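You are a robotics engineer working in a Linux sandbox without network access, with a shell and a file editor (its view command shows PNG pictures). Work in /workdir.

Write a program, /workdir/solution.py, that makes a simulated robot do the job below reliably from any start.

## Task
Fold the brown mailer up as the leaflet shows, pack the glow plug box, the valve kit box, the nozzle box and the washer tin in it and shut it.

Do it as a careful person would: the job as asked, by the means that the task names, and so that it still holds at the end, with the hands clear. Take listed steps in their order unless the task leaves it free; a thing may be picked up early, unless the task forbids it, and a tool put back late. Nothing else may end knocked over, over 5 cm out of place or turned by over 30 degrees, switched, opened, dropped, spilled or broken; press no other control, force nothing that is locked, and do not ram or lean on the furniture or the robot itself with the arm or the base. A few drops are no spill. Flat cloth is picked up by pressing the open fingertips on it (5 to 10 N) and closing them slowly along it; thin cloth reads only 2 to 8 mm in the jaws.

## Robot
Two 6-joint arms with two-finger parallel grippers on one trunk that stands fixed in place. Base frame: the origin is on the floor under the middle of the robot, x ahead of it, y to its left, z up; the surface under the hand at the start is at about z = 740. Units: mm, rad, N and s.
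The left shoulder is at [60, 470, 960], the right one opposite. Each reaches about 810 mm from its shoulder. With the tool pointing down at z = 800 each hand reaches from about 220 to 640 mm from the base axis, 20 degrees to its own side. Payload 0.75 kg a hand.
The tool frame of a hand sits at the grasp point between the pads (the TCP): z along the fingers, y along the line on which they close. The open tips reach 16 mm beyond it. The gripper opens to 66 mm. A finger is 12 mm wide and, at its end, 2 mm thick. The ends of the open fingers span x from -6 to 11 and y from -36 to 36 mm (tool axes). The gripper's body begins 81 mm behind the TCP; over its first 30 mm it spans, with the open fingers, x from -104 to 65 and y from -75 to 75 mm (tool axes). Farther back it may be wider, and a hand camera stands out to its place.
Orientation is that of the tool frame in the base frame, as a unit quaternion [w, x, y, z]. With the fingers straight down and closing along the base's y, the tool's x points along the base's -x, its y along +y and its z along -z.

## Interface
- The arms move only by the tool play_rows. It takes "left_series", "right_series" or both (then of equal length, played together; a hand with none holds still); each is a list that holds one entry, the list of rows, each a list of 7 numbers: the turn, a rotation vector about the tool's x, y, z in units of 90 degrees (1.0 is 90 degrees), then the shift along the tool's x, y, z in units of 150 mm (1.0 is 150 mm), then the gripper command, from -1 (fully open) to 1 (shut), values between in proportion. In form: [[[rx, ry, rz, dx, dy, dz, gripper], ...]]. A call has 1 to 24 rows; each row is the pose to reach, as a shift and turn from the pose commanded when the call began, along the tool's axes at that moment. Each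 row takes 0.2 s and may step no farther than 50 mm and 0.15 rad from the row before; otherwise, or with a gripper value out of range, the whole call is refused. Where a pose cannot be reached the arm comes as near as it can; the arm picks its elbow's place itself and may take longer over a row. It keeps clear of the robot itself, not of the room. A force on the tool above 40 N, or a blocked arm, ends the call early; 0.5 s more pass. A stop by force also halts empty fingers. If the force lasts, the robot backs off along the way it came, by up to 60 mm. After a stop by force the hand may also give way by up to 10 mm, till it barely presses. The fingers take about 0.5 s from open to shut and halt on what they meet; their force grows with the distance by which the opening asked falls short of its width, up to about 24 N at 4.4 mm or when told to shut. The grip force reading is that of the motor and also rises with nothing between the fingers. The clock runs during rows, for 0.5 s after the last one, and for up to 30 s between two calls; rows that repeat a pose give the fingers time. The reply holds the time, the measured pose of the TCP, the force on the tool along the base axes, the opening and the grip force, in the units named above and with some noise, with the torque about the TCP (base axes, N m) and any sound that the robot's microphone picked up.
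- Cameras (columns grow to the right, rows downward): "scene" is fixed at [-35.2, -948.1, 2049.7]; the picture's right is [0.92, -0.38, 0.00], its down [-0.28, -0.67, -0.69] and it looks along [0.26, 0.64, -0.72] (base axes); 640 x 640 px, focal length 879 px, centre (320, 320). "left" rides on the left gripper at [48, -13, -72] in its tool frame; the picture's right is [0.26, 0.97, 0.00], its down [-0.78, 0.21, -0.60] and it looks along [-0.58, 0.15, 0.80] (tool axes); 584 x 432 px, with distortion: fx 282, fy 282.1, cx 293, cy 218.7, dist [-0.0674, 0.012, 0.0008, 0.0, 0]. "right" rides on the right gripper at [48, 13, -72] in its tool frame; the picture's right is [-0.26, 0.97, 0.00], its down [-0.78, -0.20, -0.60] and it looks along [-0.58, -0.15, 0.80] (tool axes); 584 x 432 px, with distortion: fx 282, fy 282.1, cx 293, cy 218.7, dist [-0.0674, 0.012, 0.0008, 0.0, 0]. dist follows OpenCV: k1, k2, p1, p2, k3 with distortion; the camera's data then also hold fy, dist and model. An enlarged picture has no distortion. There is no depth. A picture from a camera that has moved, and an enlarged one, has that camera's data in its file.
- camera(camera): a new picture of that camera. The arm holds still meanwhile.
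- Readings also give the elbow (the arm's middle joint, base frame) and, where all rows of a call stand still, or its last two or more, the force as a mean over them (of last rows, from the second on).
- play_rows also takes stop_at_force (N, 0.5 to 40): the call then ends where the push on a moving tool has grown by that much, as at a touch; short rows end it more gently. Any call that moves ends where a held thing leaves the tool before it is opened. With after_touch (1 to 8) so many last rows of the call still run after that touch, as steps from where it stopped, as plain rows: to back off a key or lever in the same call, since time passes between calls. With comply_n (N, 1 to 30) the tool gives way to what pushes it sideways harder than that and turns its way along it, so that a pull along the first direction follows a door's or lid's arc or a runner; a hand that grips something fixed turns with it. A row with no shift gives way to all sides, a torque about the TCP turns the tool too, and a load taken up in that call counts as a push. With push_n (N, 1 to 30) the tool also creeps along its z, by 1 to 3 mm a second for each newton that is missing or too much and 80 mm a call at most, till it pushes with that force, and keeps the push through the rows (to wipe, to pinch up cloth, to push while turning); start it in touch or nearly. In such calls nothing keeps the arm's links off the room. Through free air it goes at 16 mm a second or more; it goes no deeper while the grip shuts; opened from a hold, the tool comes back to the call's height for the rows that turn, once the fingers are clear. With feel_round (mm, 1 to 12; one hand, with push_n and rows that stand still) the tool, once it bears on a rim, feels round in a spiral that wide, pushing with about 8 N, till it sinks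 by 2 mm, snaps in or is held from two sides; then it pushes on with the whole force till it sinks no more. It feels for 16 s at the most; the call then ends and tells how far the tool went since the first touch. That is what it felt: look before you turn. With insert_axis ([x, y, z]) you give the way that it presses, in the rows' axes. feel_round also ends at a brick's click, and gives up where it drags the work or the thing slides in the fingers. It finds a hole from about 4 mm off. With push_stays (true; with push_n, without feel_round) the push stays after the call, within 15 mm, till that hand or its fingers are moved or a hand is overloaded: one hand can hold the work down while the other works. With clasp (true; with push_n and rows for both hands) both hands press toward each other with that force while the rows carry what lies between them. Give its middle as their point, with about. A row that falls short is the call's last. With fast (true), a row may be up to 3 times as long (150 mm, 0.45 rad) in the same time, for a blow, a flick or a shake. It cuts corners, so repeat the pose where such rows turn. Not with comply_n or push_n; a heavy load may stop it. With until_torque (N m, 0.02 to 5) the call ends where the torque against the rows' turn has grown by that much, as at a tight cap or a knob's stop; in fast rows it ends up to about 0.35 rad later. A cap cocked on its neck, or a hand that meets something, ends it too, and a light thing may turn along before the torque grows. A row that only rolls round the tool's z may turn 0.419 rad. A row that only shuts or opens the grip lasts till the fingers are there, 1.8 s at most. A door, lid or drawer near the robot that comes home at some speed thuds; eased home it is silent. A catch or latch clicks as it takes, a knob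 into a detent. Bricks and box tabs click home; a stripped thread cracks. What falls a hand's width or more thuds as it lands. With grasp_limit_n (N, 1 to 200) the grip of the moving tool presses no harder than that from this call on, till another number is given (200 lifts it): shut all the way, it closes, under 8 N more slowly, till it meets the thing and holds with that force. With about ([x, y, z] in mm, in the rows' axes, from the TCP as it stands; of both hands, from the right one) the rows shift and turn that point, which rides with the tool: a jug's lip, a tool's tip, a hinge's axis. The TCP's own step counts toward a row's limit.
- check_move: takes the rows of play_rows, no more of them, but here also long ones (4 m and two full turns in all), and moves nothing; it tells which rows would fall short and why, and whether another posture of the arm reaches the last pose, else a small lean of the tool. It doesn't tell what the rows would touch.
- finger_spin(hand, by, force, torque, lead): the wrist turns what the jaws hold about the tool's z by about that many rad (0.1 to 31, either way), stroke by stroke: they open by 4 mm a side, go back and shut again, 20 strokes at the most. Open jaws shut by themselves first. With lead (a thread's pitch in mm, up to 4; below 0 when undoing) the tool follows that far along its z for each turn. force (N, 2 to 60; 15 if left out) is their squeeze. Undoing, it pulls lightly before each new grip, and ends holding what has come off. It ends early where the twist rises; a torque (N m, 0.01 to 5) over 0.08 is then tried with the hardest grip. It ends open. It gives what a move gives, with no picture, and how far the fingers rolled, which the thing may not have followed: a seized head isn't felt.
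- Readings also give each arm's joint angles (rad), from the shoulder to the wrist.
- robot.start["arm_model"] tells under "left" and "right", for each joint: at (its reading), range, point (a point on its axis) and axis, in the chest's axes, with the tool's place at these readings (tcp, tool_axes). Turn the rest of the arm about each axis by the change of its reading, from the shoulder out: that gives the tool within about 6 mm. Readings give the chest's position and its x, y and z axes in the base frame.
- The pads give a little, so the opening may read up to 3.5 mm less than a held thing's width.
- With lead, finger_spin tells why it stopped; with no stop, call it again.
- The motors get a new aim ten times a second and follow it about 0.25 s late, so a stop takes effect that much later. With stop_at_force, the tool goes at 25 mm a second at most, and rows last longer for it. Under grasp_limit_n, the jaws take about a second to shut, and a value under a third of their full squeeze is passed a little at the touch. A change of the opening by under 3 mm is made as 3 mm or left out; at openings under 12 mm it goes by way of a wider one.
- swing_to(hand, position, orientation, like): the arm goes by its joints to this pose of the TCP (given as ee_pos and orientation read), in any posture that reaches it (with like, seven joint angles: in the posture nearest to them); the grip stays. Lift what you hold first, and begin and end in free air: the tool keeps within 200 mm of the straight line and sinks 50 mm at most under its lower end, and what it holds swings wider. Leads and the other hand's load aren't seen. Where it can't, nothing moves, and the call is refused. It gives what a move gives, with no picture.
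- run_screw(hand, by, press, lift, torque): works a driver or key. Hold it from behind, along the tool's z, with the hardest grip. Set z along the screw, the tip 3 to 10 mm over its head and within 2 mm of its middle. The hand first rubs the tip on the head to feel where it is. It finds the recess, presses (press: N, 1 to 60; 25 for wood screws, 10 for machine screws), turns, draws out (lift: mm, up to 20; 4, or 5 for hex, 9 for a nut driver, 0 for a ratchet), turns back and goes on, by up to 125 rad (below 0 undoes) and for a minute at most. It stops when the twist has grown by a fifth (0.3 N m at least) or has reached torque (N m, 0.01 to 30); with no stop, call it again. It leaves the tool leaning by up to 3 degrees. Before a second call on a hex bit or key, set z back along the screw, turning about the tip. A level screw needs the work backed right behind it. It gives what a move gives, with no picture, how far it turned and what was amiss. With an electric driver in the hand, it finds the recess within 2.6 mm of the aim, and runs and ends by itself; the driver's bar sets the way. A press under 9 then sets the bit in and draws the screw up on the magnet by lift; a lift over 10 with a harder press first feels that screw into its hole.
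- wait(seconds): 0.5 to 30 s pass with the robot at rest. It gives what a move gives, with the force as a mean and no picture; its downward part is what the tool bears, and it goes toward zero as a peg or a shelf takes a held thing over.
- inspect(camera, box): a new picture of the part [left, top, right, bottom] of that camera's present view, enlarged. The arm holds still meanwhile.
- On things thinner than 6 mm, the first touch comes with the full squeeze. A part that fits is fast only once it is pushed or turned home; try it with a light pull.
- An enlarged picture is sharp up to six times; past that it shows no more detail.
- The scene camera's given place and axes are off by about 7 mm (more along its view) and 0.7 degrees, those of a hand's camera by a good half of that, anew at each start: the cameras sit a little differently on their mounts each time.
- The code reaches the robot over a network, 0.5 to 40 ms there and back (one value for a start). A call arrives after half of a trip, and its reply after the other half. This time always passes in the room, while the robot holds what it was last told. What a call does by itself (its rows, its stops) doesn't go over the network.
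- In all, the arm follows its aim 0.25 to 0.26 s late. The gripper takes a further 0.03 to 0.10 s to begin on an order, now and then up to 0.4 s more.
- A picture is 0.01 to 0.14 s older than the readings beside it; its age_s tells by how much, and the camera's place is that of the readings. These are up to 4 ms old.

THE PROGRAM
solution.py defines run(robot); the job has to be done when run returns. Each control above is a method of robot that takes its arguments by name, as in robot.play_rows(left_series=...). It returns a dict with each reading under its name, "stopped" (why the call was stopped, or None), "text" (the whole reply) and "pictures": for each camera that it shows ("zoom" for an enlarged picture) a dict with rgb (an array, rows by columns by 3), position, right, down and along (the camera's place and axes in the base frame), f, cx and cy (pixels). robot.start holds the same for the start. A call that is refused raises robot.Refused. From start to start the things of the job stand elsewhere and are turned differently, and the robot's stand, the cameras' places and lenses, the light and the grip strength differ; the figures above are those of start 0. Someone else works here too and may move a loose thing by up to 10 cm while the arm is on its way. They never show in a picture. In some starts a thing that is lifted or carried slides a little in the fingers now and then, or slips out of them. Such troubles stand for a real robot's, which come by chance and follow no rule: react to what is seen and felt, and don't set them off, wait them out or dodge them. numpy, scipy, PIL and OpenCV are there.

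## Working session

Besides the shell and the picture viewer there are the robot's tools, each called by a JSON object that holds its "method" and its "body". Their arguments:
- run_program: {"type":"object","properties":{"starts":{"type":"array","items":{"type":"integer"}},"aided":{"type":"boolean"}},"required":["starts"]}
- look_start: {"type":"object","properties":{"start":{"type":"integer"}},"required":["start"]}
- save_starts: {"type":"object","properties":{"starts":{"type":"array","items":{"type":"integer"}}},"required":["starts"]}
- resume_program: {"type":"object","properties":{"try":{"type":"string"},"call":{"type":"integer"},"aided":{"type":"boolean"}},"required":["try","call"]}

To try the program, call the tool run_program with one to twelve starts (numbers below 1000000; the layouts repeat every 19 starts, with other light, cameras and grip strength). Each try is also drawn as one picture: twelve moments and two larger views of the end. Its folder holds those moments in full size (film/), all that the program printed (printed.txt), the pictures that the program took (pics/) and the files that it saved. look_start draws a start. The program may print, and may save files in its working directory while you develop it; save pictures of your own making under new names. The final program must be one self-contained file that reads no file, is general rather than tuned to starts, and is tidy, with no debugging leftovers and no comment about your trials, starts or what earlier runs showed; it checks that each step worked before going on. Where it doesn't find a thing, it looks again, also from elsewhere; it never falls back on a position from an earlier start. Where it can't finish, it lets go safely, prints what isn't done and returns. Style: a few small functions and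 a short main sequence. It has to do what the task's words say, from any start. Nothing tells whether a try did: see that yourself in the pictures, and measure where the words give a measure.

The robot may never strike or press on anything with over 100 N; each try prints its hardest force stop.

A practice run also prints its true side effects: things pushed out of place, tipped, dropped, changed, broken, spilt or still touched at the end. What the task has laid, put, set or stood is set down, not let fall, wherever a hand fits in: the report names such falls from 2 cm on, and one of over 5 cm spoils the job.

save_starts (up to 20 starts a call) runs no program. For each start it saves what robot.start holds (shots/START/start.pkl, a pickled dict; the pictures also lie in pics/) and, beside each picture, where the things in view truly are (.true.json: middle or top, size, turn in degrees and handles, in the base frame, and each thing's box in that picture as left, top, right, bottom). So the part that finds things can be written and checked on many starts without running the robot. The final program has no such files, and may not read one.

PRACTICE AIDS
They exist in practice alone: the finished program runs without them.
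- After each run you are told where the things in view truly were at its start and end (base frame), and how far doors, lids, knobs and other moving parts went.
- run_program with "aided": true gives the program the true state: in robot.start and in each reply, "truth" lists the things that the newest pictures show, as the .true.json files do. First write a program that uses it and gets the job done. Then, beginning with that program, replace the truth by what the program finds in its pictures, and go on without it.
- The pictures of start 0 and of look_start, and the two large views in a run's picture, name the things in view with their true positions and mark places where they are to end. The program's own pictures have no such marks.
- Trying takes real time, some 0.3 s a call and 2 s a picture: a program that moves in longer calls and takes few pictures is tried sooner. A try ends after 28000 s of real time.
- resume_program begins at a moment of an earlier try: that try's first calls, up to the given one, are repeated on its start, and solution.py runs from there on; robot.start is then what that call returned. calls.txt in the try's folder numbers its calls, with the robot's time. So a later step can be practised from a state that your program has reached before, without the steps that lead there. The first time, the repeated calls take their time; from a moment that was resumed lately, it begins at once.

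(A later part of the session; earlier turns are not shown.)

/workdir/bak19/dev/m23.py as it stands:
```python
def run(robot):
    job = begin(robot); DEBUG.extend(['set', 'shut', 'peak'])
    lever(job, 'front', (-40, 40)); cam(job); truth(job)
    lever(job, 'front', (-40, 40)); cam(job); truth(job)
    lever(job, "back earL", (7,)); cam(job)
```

```bash
cd /workdir/runs; sed -n 311,480p 111_start138/log.txt | cut -c1-190
```

```text
== mark s5 246 574.5
here [356.5  14.7 740. ] 5 inf [1.3 0.8] [Failed('the left hand has no way to get there'), 3]
@246
go [0. 0.] 0.0 45
@251
go [0. 0.] 0.0 15
way [432.  54. 740.] -35 -40 0.0
there 1.9 inf [0.7 1.8 0.8] [Failed('the left hand has no way to get there'), 4]
way [420.  24. 740.] -20 -25 0.0
there 1.9 inf [0.9 1.2 0.5] [Failed('the left hand has no way to get there'), 4]
way [420.  24. 740.] -30 -35 0.0
there 1.9 inf [0.9 1.2 0.5] [Failed('the left hand has no way to get there'), 4]
way [456.  36. 740.] -30 -35 0.0
there 1.9 5.994934466745347 [0.8 1.7 0.7 6.  3.8 0.2 2.4 5.5] [Failed('the left hand has no way to get there'), 4]
way [420.  66. 740.] -45 -50 0.0
there 2.0 4.502485180060723 [0.8 2.  0.9 4.5 3.6 0.2 1.7 2.3] [Failed('the left hand has no way to get there'), 4]
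way [456.  36. 740.] -20 -25 0.0
there 1.9 4.502485180060723 [0.6 1.4 0.6] [Failed('the left hand has no way to get there'), 4]
way [420.  36. 740.] -10 -15 0.0
there 1.9 4.502485180060723 [0.7 1.3 0.6] [Failed('the left hand has no way to get there'), 4]
way [384.  24. 740.] -25 -30 0.0
there 1.9 4.502485180060723 [1.2 1.2 0.4] [Failed('the left hand has no way to get there'), 4]
way [408.  54. 740.] -25 -30 0.0
there 1.9 4.502485180060723 [0.6 1.4 0.7] [Failed('the left hand has no way to get there'), 4]
way [396.  42. 740.] -35 -40 0.0
there 1.9 4.502485180060723 [0.8 1.3 0.6] [Failed('the left hand has no way to get there'), 4]
way [432.  90. 740.] -55 -60 0.0
there 2.0 4.502485180060723 [5.5 3.1 1. ] [Failed('the left hand has no way to get there'), 4]
way [420.  24. 740.] -40 -45 0.0
there 1.9 3.7484084362934764 [1.1 1.8 0.5 1.4 3.7 0.1 2.2 1.4] [Failed('the left hand has no way to get there'), 4]
choose 2.37 [34, 0, 0, -1]
@253
go [ 0.2 -0. ] 0.3 29
   #255 LOW=0
look 0.83 34 [ 1.  -3.1  0.9] 0.2
gripped 1.8
   #260 x=390 y=24 yaw=-17
   #261 x=420 y=28 yaw=-40
@264
go [0. 0.] 0.0 7
look 0.59 136 [-0.  -0.4  1.3] 0.6
look 0.6 137 [ 0.1 -0.5  1.3] 0.7
@266
go [0. 0.] 0.0 14
look 0.76 177 [-0.7  3.5 -0.6] 0.5
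here [423.   24.1 740. ] -39 3.1222974432517674 [1.1 1.7 0.6 0.7 3.6 0.1 2.3 1.2] [Failed('the left hand has no way to get there'), 4]
@268
go [0. 0.] 0.0 22
way [432.  48. 740.] -34 5 0.0
there 0.1 3.1222974432517674 [0.7 1.6 0.8] [Failed('the left hand has no way to get there'), 4]
way [420.  42. 740.] -19 20 0.0
there 0.1 3.1222974432517674 [0.7 1.1 0.6] [Failed('the left hand has no way to get there'), 4]
way [408.  24. 740.] -29 10 0.0
there 0.1 3.1222974432517674 [0.9 1.1 0.5] [Failed('the left hand has no way to get there'), 4]
way [456.  30. 740.] -29 10 0.0
there 0.1 3.1222974432517674 [0.8 1.7 0.7 5.7 3.7 0.2 2.5 5.1] [Failed('the left hand has no way to get there'), 4]
way [420.  60. 740.] -44 -5 0.0
there 0.2 3.1222974432517674 [0.8 1.9 0.9 2.4 3.5 0.2 1.9 2.3] [Failed('the left hand has no way to get there'), 4]
way [456.  36. 740.] -19 20 0.0
there 0.1 3.1222974432517674 [0.6 1.2 0.7] [Failed('the left hand has no way to get there'), 4]
way [408.  66. 740.] -39 0 0.0
there 0.2 3.1222974432517674 [0.7 1.4 0.9] [Failed('the left hand has no way to get there'), 4]
choose 1.09 [30, -45, 0]
@270
go [0. 0.] 0.0 18
look 0.86 104 [ 2.6 -1.4 -0.6] -0.3
hold 6 -31.0 [-5.7 -6.8 29.9] [0.3 0.3 3.4]
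thread 22.58 [(2.9, 50, 119, 9), (7.1, 40, 139, -6), (4.2, 40, 139, 9), (1.7, 40, 139, 9), (1.3, 40, 139, 9), (1.0, 40, 139, 9), (0.6, 40, 139, 24), (0.3, 40, 139, 24), (0.2, 40, 139, 24), (
@275
go [ 0.2 -0. ] 5.8 31
look 0.71 70 [2.5 0.9 1.6] 0.1
@284
go [0. 0.] 0.1 17
look 0.48 106 [ 1.9 -1.5 -1.5] 0.2
look 0.53 113 [ 2.  -1.5 -1.6] 0.1
look 0.5 112 [ 2.  -1.5 -1.6] 0.2
gauge back earL 70 4 -3.9
@286
go [0. 0.] 0.0 14
look 0.58 182 [-0.5 -1.  -3.7] -0.0
look 0.61 184 [-0.5 -1.1 -3.7] -0.0
gauge back earL 67 4 -3.9
@288
go [0. 0.] 0.0 20
look 0.58 197 [-2.5  3.   0.8] 0.5
look 0.63 198 [-2.5  3.1  0.8] 0.4
gauge back earL 0 4 -3.9
thread 24.35 [(4.0, 40, 119, -6), (7.8, 40, 139, 9), (4.1, 40, 139, 9), (1.7, 40, 139, 9), (1.3, 40, 139, 9), (1.0, 40, 139, -6), (0.6, 40, 139, -6), (0.4, 40, 139, -6), (0.2, 40, 139, -6), 
@290
go [ 0.2 -0. ] 6.3 32
look 0.71 97 [ 4.9 -2.8  0.8] 0.2
@299
go [ 0.1 -0. ] 0.1 11
look 0.62 152 [-3.3 -1.5 -0.4] -0.6
look 0.58 152 [-3.3 -1.6 -0.2] -0.6
gauge back earL 88 6.0 -3.9
@301
go [0. 0.] 0.0 18
look 0.57 128 [ 2.4 -2.1 -0.3] -0.3
look 0.6 129 [ 2.5 -2.1 -0.3] -0.2
gauge back earL 73 4 -3.9
@303
go [0. 0.] 0.1 16
look 0.59 182 [-2.4  2.6 -0.7] 0.1
look 0.61 183 [-2.4  2.7 -0.6] 0.1
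gauge back earL 62 4 -3.9
thread 23.34 [(3.0, 50, 119, 9), (7.7, 40, 139, 9), (4.1, 40, 139, 9), (1.7, 40, 139, 9), (1.3, 40, 139, 9), (1.0, 40, 139, 9), (0.6, 40, 139, -6), (0.4, 40, 139, -6), (0.2, 40, 139, 9), (0.
@305
go [ 0.1 -0. ] 6.1 11
look 0.71 68 [1.5 2.1 3.6] 0.2
@313
go [ 0.1 -0. ] 0.1 10
look 0.52 146 [-1.6 -0.1 -3. ] 0.0
look 0.52 148 [-1.6 -0.1 -3. ] -0.0
look 0.52 147 [-1.6 -0.2 -2.9] -0.0
gauge back earL 81 4 -3.9
@315
go [0. 0.] 0.5 21
look 0.5 141 [-1.5 -3.6 -3.4] -0.5
look 0.5 140 [-1.6 -3.6 -3.3] -0.5
look 0.49 139 [-1.6 -3.6 -3.4] -0.4
gauge back earL 88 6.0 -3.9
@317
go [0. 0.] 0.2 16
look 0.63 161 [-2.4 -1.1 -3.9] -0.2
look 0.63 161 [-2.4 -1.1 -4. ] -0.2
gauge back earL 69 6.0 -3.9
@319
go [0. 0.] 0.0 9
look 0.72 156 [0.3 0.3 1. ] 0.1
look 0.71 155 [0.3 0.2 1. ] 0.1
gauge back earL 69 6.0 -3.9
thread 4.45 [(0.6, 40, 139, -6), (0.8, 40, 139, -6), (0.5, 40, 139, -6), (0.3, 40, 139, -6), (0.2, 40, 139, 9), (0.2, 40, 139, 9), (0.2, 40, 139, 9), (0.3, 40, 139, 24), (0.9, 40, 139, 24)]
@321
go [ 0.1 -0. ] 0.4 15
look 0.54 76 [ 1.4 -1.  -0.6] 0.1
@328
go [ 0.1 -0. ] 0.1 11
look 0.52 146 [-0.8  2.   0.9] 0.1
look 0.54 150 [-0.8  2.   0.9] 0.1
look 0.53 148 [-0.8  2.   0.9] 0.1
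gauge back earL 82 4 -3.9
@330
go [0. 0.] 0.0 22
look 0.56 128 [-1.5 -1.8  0.3] -0.3
look 0.55 126 [-1.5 -1.8  0.4] -0.3
gauge back earL 88 6.0 -3.9
@332
go [ 0.1 -0. ] 0.1 20
look 0.69 177 [ 0.5  1.6 -0.1] 0.3
look 0.65 178 [ 0.5  1.6 -0. ] 0.3
gauge back earL 88 6.0 -3.9
@334
go [0. 0.] 0.0 9
look 0.68 158 [-0.6  1.   0.5] -0.1
look 0.69 159 [-0.6  1.1  0.4] -0.1
gauge back earL 86 6.0 -3.9
thread 7.96 [(0.5, 40, 159, 99), (1.1, 40, 159, 99), (0.5, 40, 159, 84), (0.5, 40, 159, 84), (0.6, 40, 159, 84), (0.2, 50, 139, 84), (0.2, 40, 139, 54), (0.2, 40, 139, 54), (0.2, 40, 119, 39
@336
go [ 0.1 -0. ] 0.2 26
look 0.64 206 [-1.2 -2.7  3. ] 0.7
   #341 LFE=94
   #342 LFE=160 FW=74
   #344 LFE=92
@345
go [0. 0.] 0.0 7
look 0.77 170 [-0.4  0.6 -2.4] -0.8
gauge front earL 94 1.3 92.2
choose 0.51 [37, 20, 16, 1]
@347
```

```bash
cd /workdir/dev; cat place.py plan.py
```

```text
def footprint(mailer):
    """Points on the outline of the mailer's low parts, in its own axes."""
    P = Mailer(np.zeros(3), np.eye(3), mailer.angles).rim(1e5 * UP)[0][::2]
    return P[P[:, 2] < 45]


def passage(mailer, target, angle):
    """The course that turns the mailer by an angle about the middle of its footprint while it takes it to a place."""
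    P, f = footprint(mailer), np.linspace(0, 1, 3 + int(abs(angle) / 20))
    middle = (P.min(0) + P.max(0)) / 2 @ mailer.R.T
    swung = np.array([middle - Rz(a) @ middle for a in f * angle])
    dx, dy, _ = (swung + np.outer(f, target.p - mailer.p - swung[-1])).T
    return {"dx": dx, "dy": dy, "turn": f * angle}


def handles(mailer):
    """The raised panels by which the mailer can be moved."""
    names = ("front", "flap") if mailer.angles["front"] > 60 else ("back earL", "front")
    return [name for name in names if mailer.angles[name] > 23]


def tow(job, course, name):
    """Slides the mailer along a course by a raised panel."""
    angle, (u, spots) = job.mailer.angles[name], (34, (0, -30, 30)) if name == "front" else (26, (5,))
    grips = [(abs(slant) / 40 + abs(v) / 80, u, v, slant) for slant in (0, -15, 15, -30, 30) for v in spots]
    if name == "flap":
        grips = [(1, 30, 0.66 * slant, slant) for slant in range(-90, 91, 15)]
    course = {key: (0, *values, values[-1]) for key, values in course.items()}
    twist(job, name, grips, {**course, name: [max(angle, 56)] * len(course["turn"])})
    job.mailer.angles[name] = angle
    survey(job, *[name] * bool(angle < 70), *["lid"] * (name == "flap"))


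def drag(job, course):
    """Slides the flat blank straight to the end of a course by a press on it."""
    way = vec(course["dx"][-1], course["dy"][-1], 0)
    bear(job, job.arm, (40, 0, 3), 66, 13, UPRIGHT)
    job.move(job.arm, (job.arm.chain(job.arm.aim)[0] + way,), step=10, rest=1)
    job.mailer.p = job.mailer.p + way
    let_go(job, job.arm)
    survey(job)


def shift(job, course):
    names = handles(job.mailer)
    if len(names) > 1:
        names.sort(key=lambda name: rehearse(job, job.mailer, tow, course, name))
    tow(job, course, names[0]) if names else drag(job, course)


def rehearse(job, mailer, action, *arguments):
    """How hard the hardest move of an action would be with the mailer in some place."""
    rehearsal = Rehearsal(job, mailer); QUIET.append(1)
    try:
        action(rehearsal, *arguments)
        return max(rehearsal.costs)
    except Failed as why:
        WHY[:] = [why, len(rehearsal.costs)]
        return np.inf
    finally: QUIET.pop(); SCAN[:] = np.round(rehearsal.costs[1:], 1)


def places(job, facings, ahead, held):
    """Free places for the mailer, best first: near one of the facings, about that far ahead, with the held spot (its y) in reach."""
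    mailer, bench, found = job.mailer.levelled(), job.bench, []
    p = np.array(list(product(range(324, 517, 12), range(-24, 397, 6), [TABLE])))
    (x, y, _), outline = p.T, footprint(mailer)
    for bearing in mailer.bearing + np.arange(0, 360, 5 if handles(mailer) else 360):
        P = placed(outline, p, Rz(bearing))
        clear = np.minimum(bench.aside(P), bench.support(P) + 0.25 * np.linalg.norm(outline, axis=1)).min(1)
        askew = np.min([abs((bearing - facing + 180) % 360 - 180) for facing in facings], 0)
        stretch = np.linalg.norm((p + held * Rz(bearing)[:, 1] - job.right.points[1])[:, :2], axis=1)
        elbow_room = bench.aside(p - 265 * np.sign(held) * Rz(bearing)[:, 1] + 45 * UP)
        cost = (askew / 12 + ((x - ahead) / 45) ** 2 + ((y - 180) / 110) ** 2 + (stretch - 640).clip(0) ** 2 / 900 * bool(held)
                + (30 - clear).clip(0) ** 2 / 250 + (20 - elbow_room).clip(0) / 15)
        found += [(c, *at, bearing) for c, at in zip(cost[clear > 0], p[clear > 0])]
    found = np.array(found).reshape(-1, 5)
    while len(found):
        best = found[found[:, 0].argmin()]
        yield Mailer(best[1:4], Rz(best[4]), mailer.angles)
        found = found[np.linalg.norm((found - best)[:, 1:] * (1, 1, 1, 4), axis=1) > 36]


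def arrange(job, stage, wish):
    """Moves the mailer, if need be, to where a rehearsal shows that the hands can do a stage with ease. Tells whether it did."""
    def clear(course):
        return min(job.bench.aside(placed(outline, m.p, m.R)).min() for m in map(mailer.bent, steps(course, 8)))

    def hardship(m):
        return rehearse(job, m, *stage) + max(0, 372 - m.p[0]) / 20

    mailer = job.mailer.levelled()
    outline, best = footprint(mailer), (hardship(mailer) - 0.5, None); log('here', mailer.p, round(mailer.bearing), best[0], np.array(SCAN), WHY)
    if best[0] < 1.9:
        return False
    stand_back(job)
    for k, target in zip(range(60), places(job, *wish)):
        if best[0] < 1.5 + k / 4:
            break
        angle = round(target.bearing - mailer.bearing + 180) % 360 - 180
        for course in [passage(mailer, target, a) for a in (angle, angle - np.copysign(360, angle)) if abs(a) < 250]:
            cost = max(min(0, clear({"turn": (0, 0)})) - clear(course), 0) / 4; log('way', target.p, round(target.bearing), round(course["turn"][-1]), round(cost, 1))
            if cost < 4 and (cost := max(cost, rehearse(job, mailer, shift, course))) < best[0]:
                best = min(best, (max(cost, hardship(target)), course), key=lambda b: b[0]); log('there', round(cost, 1), best[0], np.array(SCAN), WHY)
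                if cost < 1.5:
                    break
    if np.isinf(best[0]):
        raise Failed("there is no place where the hands can do it")
    if best[1]:
        shift(job, best[1])
        job.mailer = job.mailer.levelled()
    return bool(best[1])


def stand_back(job):
    """Lets go of whatever the hands hold or press, and parks them."""
    job.held = None
    for arm in job.arms:
        with suppress(Failed):
            if arm.taken_from:
                put_back(job, arm)
            elif arm.load.any() and arm.gap > 19:
                let_go(job, arm)
            elif off_fingers(*arm.pose, arm.opening, job.mailer.rim(1e5 * UP)[0]) < 25:
                job.move(arm, (None, None, min(arm.opening + 24, 66)), rest=2)
                withdraw(job, arm, 90)
        park(job, arm)


def dots(outline, step=8):
    """Points spread over a panel and along its outline."""
    grid = product(*[np.arange(a + step / 2, b, step) for a, b in zip(outline.min(0), outline.max(0))])
    rim = [p for a, b in zip(outline, np.roll(outline, -1, 0))
           for p in np.linspace(a, b, int(np.linalg.norm(b - a) / step) + 1, endpoint=False)]
    return np.array([(*p, 1.5) for p in rim + [p for p in grid if cv2.pointPolygonTest(outline.astype("f4"), p, True) > 3]])


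DOTS = [dots(panel[3]) for panel in PANELS.values()]
# The hand's body as blocks round the fingertips, in the tool's axes.
BLOCKS = np.array([[(-22, 17), (-75, 75), (-115, -88)], [(17, 61), (-25, 25), (-108, -87)],
                   [(-40, 25), (-30, 30), (-265, -113)], [(-115, -40), (-24, 24), (-153, -112)]], "f4")
BODY = np.array([p for block in BLOCKS for p in product(*[np.linspace(a, b, int((b - a) / 60) + 2) for a, b in block])])
HANDS = np.array([hand(lean, toward, spin) for lean in (0, 14, 28, 40, 50, 62, 75)
                  for toward in range(0, 360 if lean else 1, 20 if lean > 20 else 45) for spin in range(0, 360, 15)])
UPRIGHT = [(lean / 60, lean, toward) for lean in (0, 12, 24) for toward in range(0, 360, 30)]


def jaws(gap):
    """The corners of the fingers."""
    sections = (0, (-5, 5), (0, 2.4)), (-62, (-28, 20), (5, 27))
    return np.array([(x, s * (y + gap / 2), z) for z, xs, ys in sections for x in xs for y in ys for s in (1, -1)])


def placed(points, p, R):
    return np.asarray(p)[..., None, :] + points @ np.swapaxes(R, -1, -2)


def cloud(mailer, names):
    """Points on those parts of the named panels that stand above the table."""
    P = np.vstack([D @ R.T + t for name, D, R, t in zip(NAMES, DOTS, *mailer.frames()) if name in names] + [UP * 9999])
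    return P[P[:, 2] > TABLE + 8]


def seen_from(p, R, P):
    """The x, y and z of points in the tool's axes, for one pose or for many."""
    return [R[..., k].astype("f4") @ P.T.astype("f4") - (R[..., k] * p).sum(-1, keepdims=True).astype("f4") for k in range(3)]


def off_body(p, R, P):
    """How near the points come to the hand's body."""
    x, y, z = seen_from(p, R, P)
    return np.min([np.maximum(np.maximum(abs(x - m[0]) - h[0], abs(y - m[1]) - h[1]), abs(z - m[2]) - h[2]).min(-1)
                   for m, h in zip(BLOCKS.mean(2), np.ptp(BLOCKS, axis=2) / 2)], 0)


def off_fingers(p, R, gap, P):
    """How near the points come to the fingers."""
    far = np.linalg.norm(P - np.reshape(p, (-1, 3)).mean(0), axis=1) - np.ptp(np.reshape(p, (-1, 3)), axis=0).max()
    x, y, z = seen_from(p, R, P[far <= max(110, far.min())])
    f = (z / -62).clip(0, 1)
    sideways = np.maximum(abs(x + 4 * f) - 5 - 19 * f, abs(abs(y) - gap / 2 - 1.2 - 14.8 * f) - 1.2 - 9.8 * f)
    return np.maximum(sideways, abs(z + 44) - 44).min(-1)


def crowding(job, arm, p, R, gap, mailer, touched=(), berth=5, shared=True):
    """A cost for each pose that grows as the hand nears the room's things, the other hand and panels it is not to touch."""
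    other, wide = job.other(arm), min(3.2 * berth, max(15, berth))
    rival = placed(np.vstack([BODY, jaws(other.opening)]), *other.pose) + 9999 * (not shared)
    body = placed(BODY, p, R)
    clear = [(np.minimum(job.bench.headroom(body), off_stand(body - arm.offset)).min(-1) - 4) / 18,
             job.bench.headroom(placed(jaws(gap), p, R)).min(-1) / berth + 1.2 * (berth < 6),
             np.minimum(off_body(p, R, rival), off_fingers(p, R, gap, rival)) / 25 - 0.5,
             off_body(p, R, cloud(mailer, NAMES)[::2]) / wide - 0.15,
             off_fingers(p, R, gap, cloud(mailer, set(NAMES) - set(touched))) / berth - 0.3]
    CLEAR[:] = clear
    return 4 * (1 - np.min(clear, 0).clip(-1, 1)) ** 2


def strain(q, room):
    """A cost that grows as the arm nears the limits of its joints or a straight wrist."""
    bend = q[..., 4]
    return np.max([0.2 * (bend < 0), 1 - room / 0.5, 1 - abs(bend) / 0.7, 99 * ((room < 0.08) | (abs(bend) < 0.2))], 0)


def choose(job, arm, build, options, touched=()):
    """The option that suits the arm best, with the joint angles it begins at. Each option begins with its own cost."""
    best = (6, None, None)
    for (own, *option), bend in product(sorted(options), (1, -1)):
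        if own >= best[0]:
            break
        ways, mailers = build(*option)
        solved = [arm.solve(p, R, np.full(6, bend)) for p, R, *_ in ways]
        cost = own + max(strain(*s) for s in solved) + 9 * (np.abs(np.diff([q for q, _ in solved], axis=0)) > 1.3).any()
        if cost < best[0] and (cost := cost + max(crowding(job, arm, *w[:3], m, touched) for w, m in zip(ways, mailers))) < best[0]:
            best = (cost, option, solved[0][0])
    log('choose', round(best[0], 2), best[1])
    if best[0] > 4: explain(job, arm, build, ([best[1]] if best[1] else []) + [o[1:] for o in sorted(options)[:2]], touched)
    if best[1] is None:
        raise Failed(f"the {arm.name} hand has no way to get there")
    job.costs.append(best[0])
    return best[1:]


def thread(job, arm, stages, touched=()):
    """Picks one of HANDS for each stage (positions, own costs, opening, mailer), so that the arm passes easily through them all."""
    total, before, picks = np.zeros(1), None, []
    for p, own, gap, mailer in stages:
        q, room = map(np.concatenate, zip(*[arm.solve(p, HANDS, np.full(6, bend)) for bend in (1, -1)]))
        cost = np.tile(own, 2) + strain(q, room)
        index = np.flatnonzero(cost < cost.min() + 6)
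        q, cost, index = q[index], cost[index], index % len(HANDS)
        once, again = np.unique(index, return_inverse=True)
        cost += crowding(job, arm, p[once], HANDS[once], gap, mailer, touched)[again]
        step = np.zeros((len(q), 1)) if before is None else cdist(q, before, "sqeuclidean") + 9 * (np.outer(q[:, 4], before[:, 4]) < 0)
        step = total + 1.5 * step + 4 * step ** 2
        picks.append((index, step.argmin(1), q, cost))
        total, before = cost + step.min(1), q
    k, chosen = total.argmin(), []
    for index, back, q, cost in picks[::-1]:
        chosen.insert(0, (HANDS[index[k]], q[k], cost[k]))
        k = back[k]
    log('thread', round(total.min(), 2), [(round(float(c[2]), 1), *leaning(job, c[0])) for c in chosen])
    return total.min() / len(stages), [c[0] for c in chosen], chosen[0][1]


def go(job, arm, q, laden=False):
    """Takes the hand to joint angles above the work, by the lowest clear way."""
    def leg(a, b, step):
        n = int(max(np.abs(b - a)[:5] @ vec(500, 500, 400, 200, 240), np.abs(b - a).sum() * 200) / step) + 1
        return [a + (b - a) * k / n for k in range(1, n + 1)]

    def path(lift, step):
        a, b = np.clip([arm.aim - lift, q - lift], *(arm.limits + (0.08, -0.08)).T + arm.zero)
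        return leg(arm.aim, a, step / 2) + leg(a, b, step) + leg(b, q, step / 2)

    def crowded(lift):
        p, R = map(np.array, zip(*[arm.chain(a)[:2] for a in path(lift, 40)]))
        return crowding(job, arm, p, R, 66, job.mailer, (), 25 + 10 * laden).sum() + lift[1] * (1 + 9 * laden)

    if not job.real:
        return job.swing(arm, q)
    mark(job, str(job.robot.n), True)
    lift = min((vec(0, a, -a * b, 0, 0, 0) for a, b in ((0, 0), (0.12, 0), (0.25, 0), (0.4, 0), (0.3, 0.5), (0.55, 0.5))), key=crowded)
    log('go', lift[1:3], round(crowded(lift), 1), len(path(lift, 70)))
    rows = [(a, arm.gap if k < 2 or laden else 66, np.zeros(3)) for k, a in enumerate(path(lift, 70 - 30 * laden) + [q] * 2)]
    job.play(arm, rows, fast=True)
```

```bash
cd /workdir/runs; for s in 129 140 141 142 143 144 146 148 150 156; do echo "== $s"; awk '/mark s14/{f=1} f' 111_start$s/log.txt | grep "gauge lid\|FAILED" | cut -c1-80 | tr '\n' ';' | sed 's/gauge lid//g'; echo; done; cat ../dev/m23.py; sed -n 1,60p ../dev/dbg.py
```

```text
== 129
 -3 0.6 -0.8; 2 4 1.2; 2 4 1.2; 3 0.8 1.2; -3 0.9 -0.5; 36 0.7 34.3;FAILED the flap did not go in behind the front wall; 36 0.4 34.3; 36 0.5 34.3; 87 0.3 91.2;
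== 140
 5 0.7 5.6; 8 4 8.1; 9 0.8 8.1; 11 4 9.9; 12 0.5 9.9; 23 4 45.7; 47 4 45.7; 46 4 45.7;FAILED the flap did not go in behind the front wall; 47 0.5 45.7; 46 4 45.7; 47 4 45.7; 48 0.7 45.7; 24 4 51.9; 88 4 51.9; 93 4 51.9;
== 141
 0 0.7 -1.3; 2 4 0.4; 2 0.8 0.4; 1 0.5 1.4; 47 4 46.1; 50 4 46.1; 47 4 46.1;FAILED the flap did not go in behind the front wall; 47 4 46.1; 46 4 46.1; 49 0.9 46.1; 48 4 46.1; 48 0.7 46.1; 91 0.3 91.2;
== 142
 -2 0.6 -1.4; 1 4 1.1; 2 4 1.1; 3 0.5 1.1; 2 4 0.9; 2 0.5 0.9; 18 2.4 23.6; 24 0.3 23.6;FAILED the flap did not go in behind the front wall; 24 4 23.6; 24 0.3 23.6; 24 0.5 23.6; 89 0.4 91.2;
== 143
 0 0.7 -0.5; 3 4 1.3; 4 0.7 1.3; 2 0.6 1.0; 85 4 2.0; 87 4 2.0; 89 5.2 2.0; 3 4 2.0; 88 5.9 2.0;FAILED the mailer could not be made out; 89 5.3 2.0; 19 4 2.0; 90 1.6 4.5; 89 4 4.5; 88 6.0 1.5;FAILED the mailer could not be made out; 90 5.2 1.5; 16 1.4 1.5; 89 1.6 4.5; 88 4 4.5; 88 6.0 4.5;FAILED the mailer could not be made out; 88 5.7 4.5; 17 4 4.5; 92 2.3 4.5; 87 0.7 4.5; 88 4 4.5;FAILED the mailer could not be made out;
== 144
 -1 0.7 -1.5; 3 4 1.3; 4 4 1.3; 2 0.7 1.3; 2 0.5 0.6; 44 4 43.5; 42 4 43.5; 86 4 43.5; 45 0.9 43.5;FAILED the flap did not go in behind the front wall; 45 4 43.5; 45 4 43.5; 44 4 43.5; 45 0.7 43.5; 45 4 43.5; 45 4 43.5; 44 0.7 43.5; 90 4 91.3; 92 0.3 91.3;
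== 146
 -3 0.6 -1.4; 2 4 0.9; 4 4 0.9; 2 0.6 0.9; 4 4 3.1; 4 4 3.1; 5 4 3.1; 23 4 26.4; 27 4 26.4; 27 0.2 26.4;FAILED the flap did not go in behind the front wall; 28 0.5 26.4; 27 0.4 26.4; 28 0.5 26.4; 50 4 50.8; 50 4 50.8; 52 4 50.8;FAILED the flap did not go in behind the front wall; 52 0.6 50.8; 54 0.8 50.8; 52 4 50.8; 52 4 50.8; 52 4 50.8; 50 4 50.7; 51 4 50.7; 52 0.7 50.7; 90 4 91.5; 91 0.4 91.5;
== 148
 -1 0.8 -1.5; -4 0.6 -1.5; 1 4 1.4; 3 4 1.4; 3 4 1.4; 2 0.6 0.9; 5 4 5.6; 3 4 5.6; 44 4 18.2; 87 4 7.2; 89 4 7.2;FAILED the mailer could not be made out; 8 0.6 7.2; 6 0.6 7.2; 45 4 44.8; 38 4 44.8; 41 4 44.8;FAILED the flap did not go in behind the front wall; 44 4 44.8; 45 4 44.8; 46 0.5 44.8; 45 4 44.8; 43 4 44.8; 45 4 44.8;FAILED the left hand was stopped in row 4 (left hand): the force on the tool pas; 47 4 45.6; 46 0.6 45.6; 47 4 45.6; 49 4 45.6; 48 4 45.6;FAILED the left hand was stopped in row 3 (left hand): the force on the tool pas;
== 150
 -2 0.7 -1.4; 2 4 1.3; 3 0.8 1.3; 5 4 2.5; 4 4 2.5; 4 0.6 2.5; 3 4.5 32.1; 87 4 32.1; 34 4 32.1;FAILED the flap did not go in behind the front wall; 33 4 32.1; 34 4 32.1; 36 0.7 32.1; 32 0.5 32.1; 52 4 50.5; 23 4 50.5; 88 4 50.5; 52 4 50.5; 47 2.5 50.5;FAILED the flap did not go in behind the front wall; 45 4 50.5; 51 4 50.5; 43 4 50.5; 40 4 50.5; 47 4 50.5; 51 0.6 50.5; 35 4 66.6; 59 4 66.6; 43 4 66.6; 90 0.3 91.3;
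== 156
 1 0.7 -0.2; 4 4 1.3; 3 4 1.3; 4 4 1.3; 3 4 1.1; 3 0.5 1.1; 25 0.8 22.9; 24 4 22.9; 89 0.8 22.9;
def run(robot):
    global tuck, overviews
    job = begin(robot); k = int(round(robot.start['left_ee_pos'][0] * 10 + robot.start['right_ee_pos'][1] * 10)) % 4; log('SCENARIO', k)
    good, views, done = tuck, overviews, []
    def tuck(job):
        if not job.real or done: return good(job)
        done.append(1); log('FORCED tuck')
        if k // 2:
            pinch_flap(job, (40, 80, 0, 60, 5), (58, 60, 0, 30, 5), (70, 40, 0, 0, 3), (82, 30, 0, 0, 3), (88, 0, 0, 0, 3)); let_go(job, job.arm)
        else:
            pinch_flap(job, (45, 135, -3, 68, 5)); p, R = job.arm.chain(job.arm.aim)[:2]
            job.move(job.arm, (p + vec(40, 0, 0), Rz(15) @ R), step=6, rest=8); job.move(job.arm, (None, None, 66, 0 * UP), rest=2); withdraw(job, job.arm, 80)
        job.mailer.angles.update(flap=90, lid=88); survey(job, "lid")
    def overviews(job):
        for i, v in enumerate(views(job)):
            if i or k % 3: yield v
    try:
        finish(job, 0, 13)
        if not job.things:
            job.mailer.angles['wing' + 'LR'[k % 2]] = 82; log('FORCED wing')
            finish(job, 13)
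    except RuntimeError as e:
        if 'overtime' not in str(e): raise
    cam(job, 'scene'); zoom(job, job.mailer.p, 500)


import json, base64, zlib, pickle
np.set_printoptions(precision=1, suppress=True, linewidth=200)
QUIET = []; WHY = []
def log(*a):
    if QUIET and 'loud' not in DEBUG: return
    with open('log.txt', 'a') as f: print(*a, file=f)
ABBR = lambda n: ''.join(w[0] for w in n.replace('brown mailer ', '').split()).upper()
JOBS = [None]
LIMITS = [200, 200, 260, 330, 400, 450, 650, 330, 700, 330, 200, 900, 200, 400, 400, 900]
class Spy:
    clock, limit = 0, 1e9
    def __init__(s, robot, n): s.robot, s.n, s.start, s.Refused, s.T, s.scene, s.line = robot, n, robot.start, robot.Refused, {}, None, ''
    def __getattr__(s, name):
        def call(**k):
            try: r = getattr(s.robot, name)(**k)
            except s.Refused as e:
                log('  REFUSED', name, e); raise
            s.n += 1; s.last = r; s.clock = r.get('clock') or s.clock
            if s.clock > s.limit: s.limit = 1e9; log('OVERTIME', s.clock); raise RuntimeError('overtime')
            if 'scene' in r.get('pictures', {}): s.scene = r['pictures']['scene']
            extra = [l for l in r['text'].split('\n') if l and not l.startswith(('left_', 'right_', 'chest', 'clock', 'left joints', 'right joints', 'stops so'))]
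            if (extra or r['stopped']) and name not in ('camera', 'inspect'): log('  TXT', s.n, r.get('clock'), extra, r['stopped'])
            if r.get('truth'):
                T = {t['name']: t for t in r['truth']}; s.T.update(T); b = T.get('brown mailer')
                line = ' '.join('%s=%.0f' % (ABBR(n), t['now']) for n, t in sorted(T.items()) if 'now' in t and abs(t['now']) > .5) + ' ' + str(b and (*b['centre'], b['yaw']+90, b['tilt']))
                new = {ABBR(n): t['now'] for n, t in s.T.items() if 'now' in t}; old = s.line or {}
                if b: new.update(x=b['centre'][0], y=b['centre'][1], z=b['centre'][2], yaw=b['yaw']+90, tilt=b['tilt'])
                for k in ('nozzle box', 'valve kit box', 'glow plug box', 'washer tin'):
                    if k in T: new.update({k[:2]+'x': T[k]['centre'][0], k[:2]+'y': T[k]['centre'][1], k[:2]+'z': T[k]['centre'][2], k[:2]+'t': T[k]['tilt']})
                ch = {k: v for k, v in new.items() if abs(v - old.get(k, 0)) > (2.5 if v > 20 else 1.5)}
                if ch: log('   #%d' % s.n, ' '.join('%s=%.0f' % kv for kv in ch.items()))
                s.line = {**old, **ch}
            return r
        return call
def cam(job, c=None): job.robot.camera(camera=c or job.arm.name)
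def zoom(job, P, size):
    s = job.robot
    if s.scene is None: s.camera(camera='scene')
    c = s.scene; d = np.asarray(P, float)-c['position']; z = d@c['along']
    u, v = c['cx']+c['f']*(d@c['right'])/z, c['cy']+c['f']*(d@c['down'])/z; w = size/2*c['f']/z
    u = np.clip(u, w, 640-w); v = np.clip(v, w, 640-w)
    s.inspect(camera='scene', box=[int(u-w), int(v-w), int(u+w), int(v+w)])
def show(job, tag='', arm=None):
    if not job.real: return
    arm = arm or job.arm; m = job.mailer; p, R = arm.pose; pa, Ra = arm.chain(arm.aim)[:2]; r = arm.reply; h = R[:, 1]*arm.opening/2
    log(tag, r['clock'], 'tips', m.R.T@(p+h-m.at(0, 0)), m.R.T@(p-h-m.at(0, 0)), 'err', m.R.T@(p-pa), 'F', m.R.T@np.array(r.get(arm.name+'_mean force', r[arm.name+'_wrist_force'])), 'pred', m.R.T@predicted(arm), 'op', arm.opening, r[arm.name+'_finger_force'])
def overlay(view, m, tag):
    im = np.ascontiguousarray(view.picture['rgb'][..., ::-1]); im = (255*(im/255.)**.8).astype('u1')
    idx, ok = view.matched
    for (u, v), o in zip(view.project(m.rim(view.p)[0][idx]), ok): cv2.circle(im, (int(u*16), int(v*16)), 14, (255, 255, 0) if o else (0, 0, 255), -1, cv2.LINE_AA, 4)
    cv2.imwrite('ov_%s.jpg' % tag, im)
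def plain(o):
    if isinstance(o, Bench): return {'B': base64.b64encode(zlib.compress(pickle.dumps({k: np.round(v).astype('i2') if np.ndim(v) == 2 else v for k, v in vars(o).items()}))).decode()}
    if isinstance(o, Thing): return {'TH': plain(dict(name=o.name, p=o.p, bearing=o.bearing))}
    if isinstance(o, np.ndarray): return {'@': o.tolist()}
    if isinstance(o, tuple): return {'()': [plain(x) for x in o]}
    if isinstance(o, list): return [plain(x) for x in o]
    if isinstance(o, dict): return {k: plain(v) for k, v in o.items()}
```

```bash
cd /workdir/dev; cat job.py; sed -n 60,140p dbg.py
```

```text
UNCALIBRATED = 20, 20, 15, 0.06, 0.06, 0.06  # how far off (mm, rad) the blank may seem before a camera's errors are known


def hand(lean=0.0, toward=0.0, spin=0.0):
    """Tool axes: the body leans toward a bearing and, unleaned, the camera's side faces the bearing spin."""
    return turn(Rz(toward) @ vec(0, np.radians(lean), 0)) @ Rz(spin + 180) @ DOWN


class Job(Rig):
    """The robot with what it knows of the mailer, the table and the things still to be packed."""

    real = True

    def __init__(self, robot):
        super().__init__(robot)
        self.mailer, self.bench, self.arm, self.locked, self.costs, self.doubted = None, None, self.left, [], [], np.inf
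        self.things, self.vacated, self.held, self.sides = [Thing(*row) for row in THINGS], [], None, count(0, 140)

    def picture(self, arm):
        view = View(self.robot.camera(camera=arm.name)["pictures"][arm.name])
        R = view.R @ arm.mount[1].T
        arm.raw = arm.solve(view.p - R @ arm.mount[0] + arm.offset, R, arm.raw)[0]
        view.p, view.R = arm.eye(arm.q)
        view.hide_fingers(*arm.pose, arm.opening, *arm.taken_from[2:])
        return view

    def station(self, arm, target, R, distance):
        """The tip's place from which the camera has the target a little above the middle of its picture."""
        return target - R @ (arm.mount[0] + distance * arm.mount[1] @ vec(0, -0.17, 0.985))


class Rehearsal(Job):
    """A copy of the job in which the arms move in thought alone."""

    real = False

    def __init__(self, job, mailer):
        vars(self).update(vars(job), arms=[copy(arm) for arm in job.arms], mailer=mailer.bent({}), locked=list(job.locked), costs=[0],
                          things=[copy(thing) for thing in job.things], vacated=list(job.vacated))
        self.arm, self.left, self.right = self.arms[0], *self.arms

    def play(self, arm, rows, **options):
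        arm.aim, arm.gap, arm.load = rows[-1]
        arm.raw, arm.opening, self.heard = arm.aim - arm.zero, max(arm.gap, 2), "click"

    def swing(self, arm, q):
        self.play(arm, [(q, 66, np.zeros(3))])

    def wait(self, seconds):
        pass


def park(job, arm):
    q = arm.solve(REST * (1, arm.side, 1), hand(0, 0, 180))[0]
    if np.abs(q - arm.aim).max() > 0.02:
        if job.bench:
            go(job, arm, q)
        job.swing(arm, q)


def overviews(job):
    """Pictures of the table: from the fixed camera, then from the left hand at several places."""
    for arm in job.arms:
        park(job, arm)
    yield View(job.robot.camera(camera="scene")["pictures"]["scene"])
    for y in (380, 200, 20):
        job.swing(job.left, job.left.solve(vec(REST[0], y, REST[2]), DOWN)[0])
        view = job.picture(job.left)
        park(job, job.left)
        yield view


def find_mailer(job):
    for view in overviews(job):
        rough = search(view, Mailer(None, None), (420, 100), 400, np.arange(-180, 180, 4.0))
        mailer, quality = fit(view, rough, {}, (24, 16, 10, 6, 4, 3, 2), UNCALIBRATED)
        if quality > 0.4:
            return mailer.levelled()
    raise Failed("the flat mailer was not found")


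def solve_zeros(arm, sights, first):
    """Fits the joints' zero errors and the mailer's place to the sights."""
    def model(x):
        return Mailer(first.p + vec(*x[6:8], 0) * 50, Rz(x[8] * 10) @ first.R, first.angles)

    def misses(x):
        mailer, out = model(x), [x]
        for raw, p, R in sights:
            p1, R1 = arm.eye(raw + x[:6] * 0.05)
            out += [(p1 + R1 @ p - mailer.at(50, 0)) / 0.8, rotvec(R1 @ R @ mailer.R.T) / 0.004]
        return np.concatenate(out)

    x = least_squares(misses, np.zeros(9), loss="soft_l1", f_scale=2).x
    arm.zero = x[:6] * 0.05
    return model(x), np.abs(misses(x)[9:]).max()


def outlooks(job, arm, number):
    """Joint angles from which the hand's camera sees the blank, as unlike each other as they can be."""
    found, target = [], job.mailer.at(50, 0)
    for distance, lean, toward, spin in product((290, 380, 450), (0, 20, 38), range(0, 360, 45), range(0, 360, 20)):
        if distance > 400 and len(found) >= 5:
            break
        R = hand(lean, toward, spin)
        p = job.station(arm, target, R, distance)
        (q, room), body = arm.solve(p, R), p + BODY @ R.T
        if room > 0.15 and q[4] > 0.3 and p[2] > TABLE + 125 and 230 < body[:, 0].min() and body[:, 0].max() < target[0] + 170:
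            found.append((q, distance))
    chosen = []
    while found and len(chosen) < number:
        chosen.append(max(found, key=lambda f: min([np.linalg.norm(f[0] - q) for q in chosen or [arm.q]]) / f[1])[0])
    return sorted(chosen, key=lambda q: q[5])


def calibrate(job, arm):
    """Learns the arm's errors from pictures of the flat blank taken in several postures."""
    sights, views = [], []
    for q in outlooks(job, arm, 7):
        job.swing(arm, q)
        view = job.picture(arm)
        views.append((view, arm.raw))
        rough = search(view, job.mailer, job.mailer.p, 140, job.mailer.bearing + np.arange(-12, 13, 1.5))
        for reaches in ((24, 16, 10, 6, 4, 3, 2), (40, 30, 24, 16, 10, 6, 4, 3, 2)):
            seen, quality = fit(view, rough, {}, reaches, UNCALIBRATED)
            overlay(view, seen, '%03d' % job.robot.n)
            if quality > QMIN[0]:
                sights.append((arm.raw, view.R.T @ (seen.at(50, 0) - view.p), view.R.T @ seen.R))
                if len(sights) > 2:
                    fit_lens(arm, [v.picture for v, _ in views])
                job.mailer, worst = solve_zeros(arm, sights, job.mailer)
                log('cal', round(quality, 2), job.mailer.p, round(job.mailer.bearing, 1), round(worst, 1), arm.zero*1000)
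                break
        else: log('miss', round(quality, 2))
    arm.aim = arm.q
    park(job, arm); log('lens', arm.lens[0] - arm.mount[0])
    if arm.lens is arm.mount or len(sights) < 3 or worst > 12:
        raise Failed(f"the {arm.name} hand's camera could not make out the flat mailer")
    for view, raw in views:
        view.p, view.R = arm.eye(raw + arm.zero)
    return [view for view, _ in views]


def off_stand(P):
    return np.maximum(P[..., 0] - 190, np.minimum(P[..., 2] - TABLE - 120, P[..., 0] - 110))


class Bench:
    """A map of the table round the flat blank: its near edge, how far each spot is from other things, and how high these may be."""

    def __init__(self, views, mailer):
        self.corner, seen, green, wood = mailer.p[:2] - 500, 1e-3, 0, 0
        for view in views:
            uv, middle = view.chart(mailer.p, 500, 4), view.chart(mailer.p, 50, 4)
            card = np.median(sample(view.rgb, middle)[sample(view.free, middle) > 0.99], 0)
            (r, g, b), free = np.log(sample(view.rgb, uv) / card + 1e-3).transpose(2, 0, 1), sample(view.free, uv) > 0.99
            seen = seen + free
            green = green + (free & (np.abs(g - r - 0.45) < 0.2) & (np.abs(b - g) < 0.15) & (g > -1.2))
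            wood = wood + (free & (np.abs(g - r) < 0.12) & (np.abs(b - g) < 0.13) & (np.abs(g + 0.3) < 0.45))
        blank, green = np.zeros(seen.shape, "u1"), ndimage.binary_opening(green / seen > 0.5)
        for _, _, _, outline in PANELS.values():
            cv2.fillConvexPoly(blank, np.round([(mailer.at(*p)[:2] - self.corner)[::-1] / 4 for p in outline]).astype("i4"), 1)
        near = ndimage.distance_transform_edt(1 - blank)
        bare = largest(ndimage.binary_fill_holes(ndimage.binary_closing(green | (blank > 0), iterations=3)))
        spots = np.argwhere(bare & green) * 4 + self.corner
        self.inward = min((Rz(a)[:2, 0] for a in np.arange(-40, 40, 0.5)), key=lambda n: np.ptp(np.percentile(spots @ n, [0.3, 4])))
        self.edge = np.percentile(spots @ self.inward, 0.3)
        depth = self.support(np.indices(bare.shape).transpose(1, 2, 0) * 4 + self.corner)
        things = ndimage.binary_opening(~bare & (depth > 8), iterations=2)
        self.clear = 4 * (ndimage.distance_transform_edt(~things) - ndimage.distance_transform_edt(things))
        self.board = largest(ndimage.binary_opening(things & (wood / seen > 0.5) & (near < 40) & (depth < 300), iterations=2))
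        by_board = ndimage.distance_transform_edt(~self.board) < 25
        self.height = np.where(by_board, np.clip(-1.5 * self.clear, 12, 34), np.clip(25 - 1.3 * self.clear, 42, 110))

    def support(self, P):
        """How far in from the table's near edge points lie."""
        return P[..., :2] @ self.inward - self.edge

    def read(self, grid, P):
        i = np.round((P[..., :2] - self.corner) / 4).astype(int).clip(0, len(grid) - 1)
        return grid[i[..., 0], i[..., 1]]

    def level(self, p):
        """Notes that nothing higher than the board lies round a place."""
        near = np.linalg.norm(np.indices(self.height.shape).transpose(1, 2, 0) * 4 + self.corner - p[:2], axis=2) < 110
        self.height[near] = 12

    def aside(self, P):
        """How far points lie from the things on the table and the robot's stand."""
        return np.minimum(off_stand(P), np.maximum(self.read(self.clear, P), P[..., 2] - TABLE - self.read(self.height, P)))

    def headroom(self, P):
        return np.minimum(P[..., 2] - TABLE, self.aside(P))


def get_ready(job):
    """Finds the blank, learns both arms' errors and maps the table."""
    job.mailer = find_mailer(job)
    views, place = calibrate(job, job.right), job.mailer.p
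    more = calibrate(job, job.left)
    if np.linalg.norm(job.mailer.p - place) > 55:
        raise Failed("the two hands do not see the mailer in the same place")
    job.right.offset = job.mailer.p - place; log('offset', job.right.offset)
    for view in views:
        view.p = view.p + job.right.offset
    job.bench = Bench(views + more, job.mailer)
    if isinstance(o, dict): return {k: plain(v) for k, v in o.items()}
    return o.item() if isinstance(o, np.generic) else o
def unplain(o):
    if isinstance(o, list): return [unplain(x) for x in o]
    if not isinstance(o, dict): return o
    if 'TH' in o:
        d = unplain(o['TH']); t = Thing(*[r for r in THINGS if r[0] == d['name']][0]); t.p, t.bearing = d['p'], d['bearing']; return t
    if 'B' in o:
        b = Bench.__new__(Bench); vars(b).update(pickle.loads(zlib.decompress(base64.b64decode(o['B'])))); return b
    return np.array(o['@']) if '@' in o else tuple(unplain(x) for x in o['()']) if '()' in o else {k: unplain(v) for k, v in o.items()}
ARMKEYS = 'offset q0 limits points axes R0 p0 zero lean load cmd aim gap mount lens wrist links taken_from'.split()
def mark(job, name, quiet=False):
    st = dict(n=job.robot.n, clock=job.robot.clock, arms=[{k: getattr(a, k) for k in ARMKEYS} for a in job.arms], place=(job.mailer.p, job.mailer.R), angles=job.mailer.angles, arm=job.arm.name,
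              more={k: v for k, v in vars(job).items() if k not in ('robot', 'left', 'right', 'arms', 'arm', 'mailer', 'heard', 'costs', 'sides')})
    json.dump(plain(st), open('mark_%s.json' % name, 'w')); log('@%s' % name) if quiet else log('== mark', name, job.robot.n, job.robot.clock)
def begin(robot):
    st = unplain(globals().get('STATE'))
    if 'STATES' in globals(): st = min(unplain(STATES), key=lambda s: abs(s['clock'] - (robot.start.get('clock') or s['clock'])) + sum(np.abs(a['aim'] - a['zero'] - np.delete(robot.start[h + '_joint angles'], 2)).sum() for h, a in zip(('left', 'right'), s['arms']))); log('state', st['id']); globals()['ID'] = st['id']
    spy = Spy(robot, st['n'] if st else 0); spy.last = robot.start; spy.clock = robot.start.get('clock') or (st or {}).get('clock', 0)
    if not st:
        JOBS[0] = Job(spy); return JOBS[0]
    job = JOBS[0] = Job.__new__(Job); job.robot, job.heard, job.arms, job.locked, job.costs, job.things, job.vacated, job.held = spy, '', [], [], [], [Thing(*r) for r in THINGS], [], None
    for name, d in zip(('left', 'right'), st['arms']):
        a = Arm.__new__(Arm); a.name, a.side = name, 1 if name == 'left' else -1; a.offset = np.zeros(3); a.taken_from = None; vars(a).update(d); a.taken_from = a.taken_from or ()
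        if 'links' not in d:
            t, _, _, (_, s, e, _, w, _) = a.chain(np.zeros(6)); u = e-s; a.wrist, a.links = t-w, (np.linalg.norm(u), np.linalg.norm(w-e), np.arctan2(u[0], u[2]))
        a.read(robot.start); job.arms.append(a)
    spy.start = {**robot.start, 'pictures': {h: robot.start.get('pictures', {}).get(h) or spy.camera(camera=h)['pictures'][h] for h in ('left', 'right')}} if 'ake' not in str(type(robot)) else robot.start
    job.doubted = np.inf; job.sides = count(0, 140); job.left, job.right = job.arms; job.arm = getattr(job, st['arm']); job.mailer = Mailer(*st['place'], st['angles']); vars(job).update(st['more'])
    return job
TRUE = {'front': 'front wall', 'back': 'back wall', 'lid': 'lid', 'flap': 'tuck flap'}
for s_, w_ in (('L', 'left'), ('R', 'right')):
    TRUE.update({k+s_: w_+' '+v for k, v in {'front ear': 'front ear', 'back ear': 'back ear', 'wing': 'lid wing', 'outer': 'outer wall', 'top': 'wall top', 'inner': 'inner wall'}.items()})
def truth(job):
    for k, v in TRUE.items():
        t = job.robot.T.get('brown mailer '+v)
        if t: job.mailer.angles[k] = t['now']
DEBUG = []
def dbg(job, tag):
    if tag in DEBUG: show(job, tag)
    if tag+'!' in DEBUG: show(job, tag); cam(job)
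PARTS = [1, 1]
QMIN = [0.7]
def T(job, *names): return {n: job.robot.T.get('brown mailer ' + TRUE[n], {}).get('now') for n in names}
FAKE = lambda job: 'ake' in str(type(job.robot.robot))
CLEAR = []
def why(job, arm, w, m, touched):
    c = crowding(job, arm, *w[:3], m, touched); names = ['room', 'floor', 'rival']
    names += [min(NAMES, key=lambda n: off_body(*w[:2], cloud(m, [n]))), min(set(NAMES) - set(touched), key=lambda n: off_fingers(*w[:3], cloud(m, [n]))) + '/f']
    return '%s=%.1f' % (names[np.argmin(CLEAR)], c) if c > .3 else ''
def explain(job, arm, build, options, touched):
    if QUIET and 'loud' not in DEBUG: return
    for o, bend in product(options, (1, -1)):
        ways, ms = build(*o); out = []
        for w, m in zip(ways, ms):
            q, room = arm.solve(*w[:2], np.full(6, bend)); s = strain(q, room); jump = len(out) and np.abs(q - q_).max() > 1.3; q_ = q; out.append('JUMP' * int(jump) + ('%s' % q[2:] if s > .9 or 'q' in DEBUG else '') + why(job, arm, w, m, touched) * (bend > 0))
        log('  why', o, bend, '|'.join(out))
def draw_bench(job, path='bench.png'):
    b = job.bench; im = np.dstack([np.where(b.clear < 0, b.height * 2, 0), np.where(b.clear > 0, 80 + b.clear / 2, 0), 150 * (b.board > 0) + 100 * (b.support(np.indices(b.clear.shape).transpose(1, 2, 0) * 4 + b.corner) < 0)]).clip(0, 255).astype('u1')
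    for i, j in ((job.mailer.rim(UP * 1e5)[0][:, :2] - b.corner) / 4).round().astype(int): im[i, j] = 255
    cv2.imwrite(path, im[::-1, ::-1])
def leaning(job, R):
    z = -job.mailer.R.T @ R[:, 2]; lean, toward = np.degrees(np.arccos(np.clip(z[2], -1, 1))), np.degrees(np.arctan2(z[1], z[0]))
    x = turn(Rz(toward) @ vec(0, -np.radians(lean), 0)) @ job.mailer.R.T @ R[:, 0]
    return int(round(lean)), int(round(toward)), int(round(np.degrees(np.arctan2(x[1], x[0]))))
SCAN = []
LAST = []
STROKES = [(6, -24, 22), (12, -32, 27)]
def tab(job, tag):
    if not job.real: return
    s = 'R' if job.locked else 'L'; o, t, i, f, b = [x or 0 for x in T(job, *[n + s for n in ('outer', 'top', 'inner', 'front ear', 'back ear')]).values()]
    a = np.radians(np.cumsum([o, t, i])); L = vec(58, 7, 59)
    show(job, '%s %.1f %.1f %.1f tab %.1f %.1f ears %.0f %.0f' % (tag, o, t, i, 93 + L @ np.cos(a), 1.5 + L @ np.sin(a), f, b))
def predicted(arm):
    p, R, axes, points = arm.chain(arm.aim); J = np.hstack([cross(axes, p - points) / 1000, axes])
    tau = vec(4.6, 3 + 1.25 * 5, 7.6, 2, 2, 5) * 1e-3 * arm.lean / GIVE
    return -arm.load - np.linalg.solve(J, tau)[:3]
```

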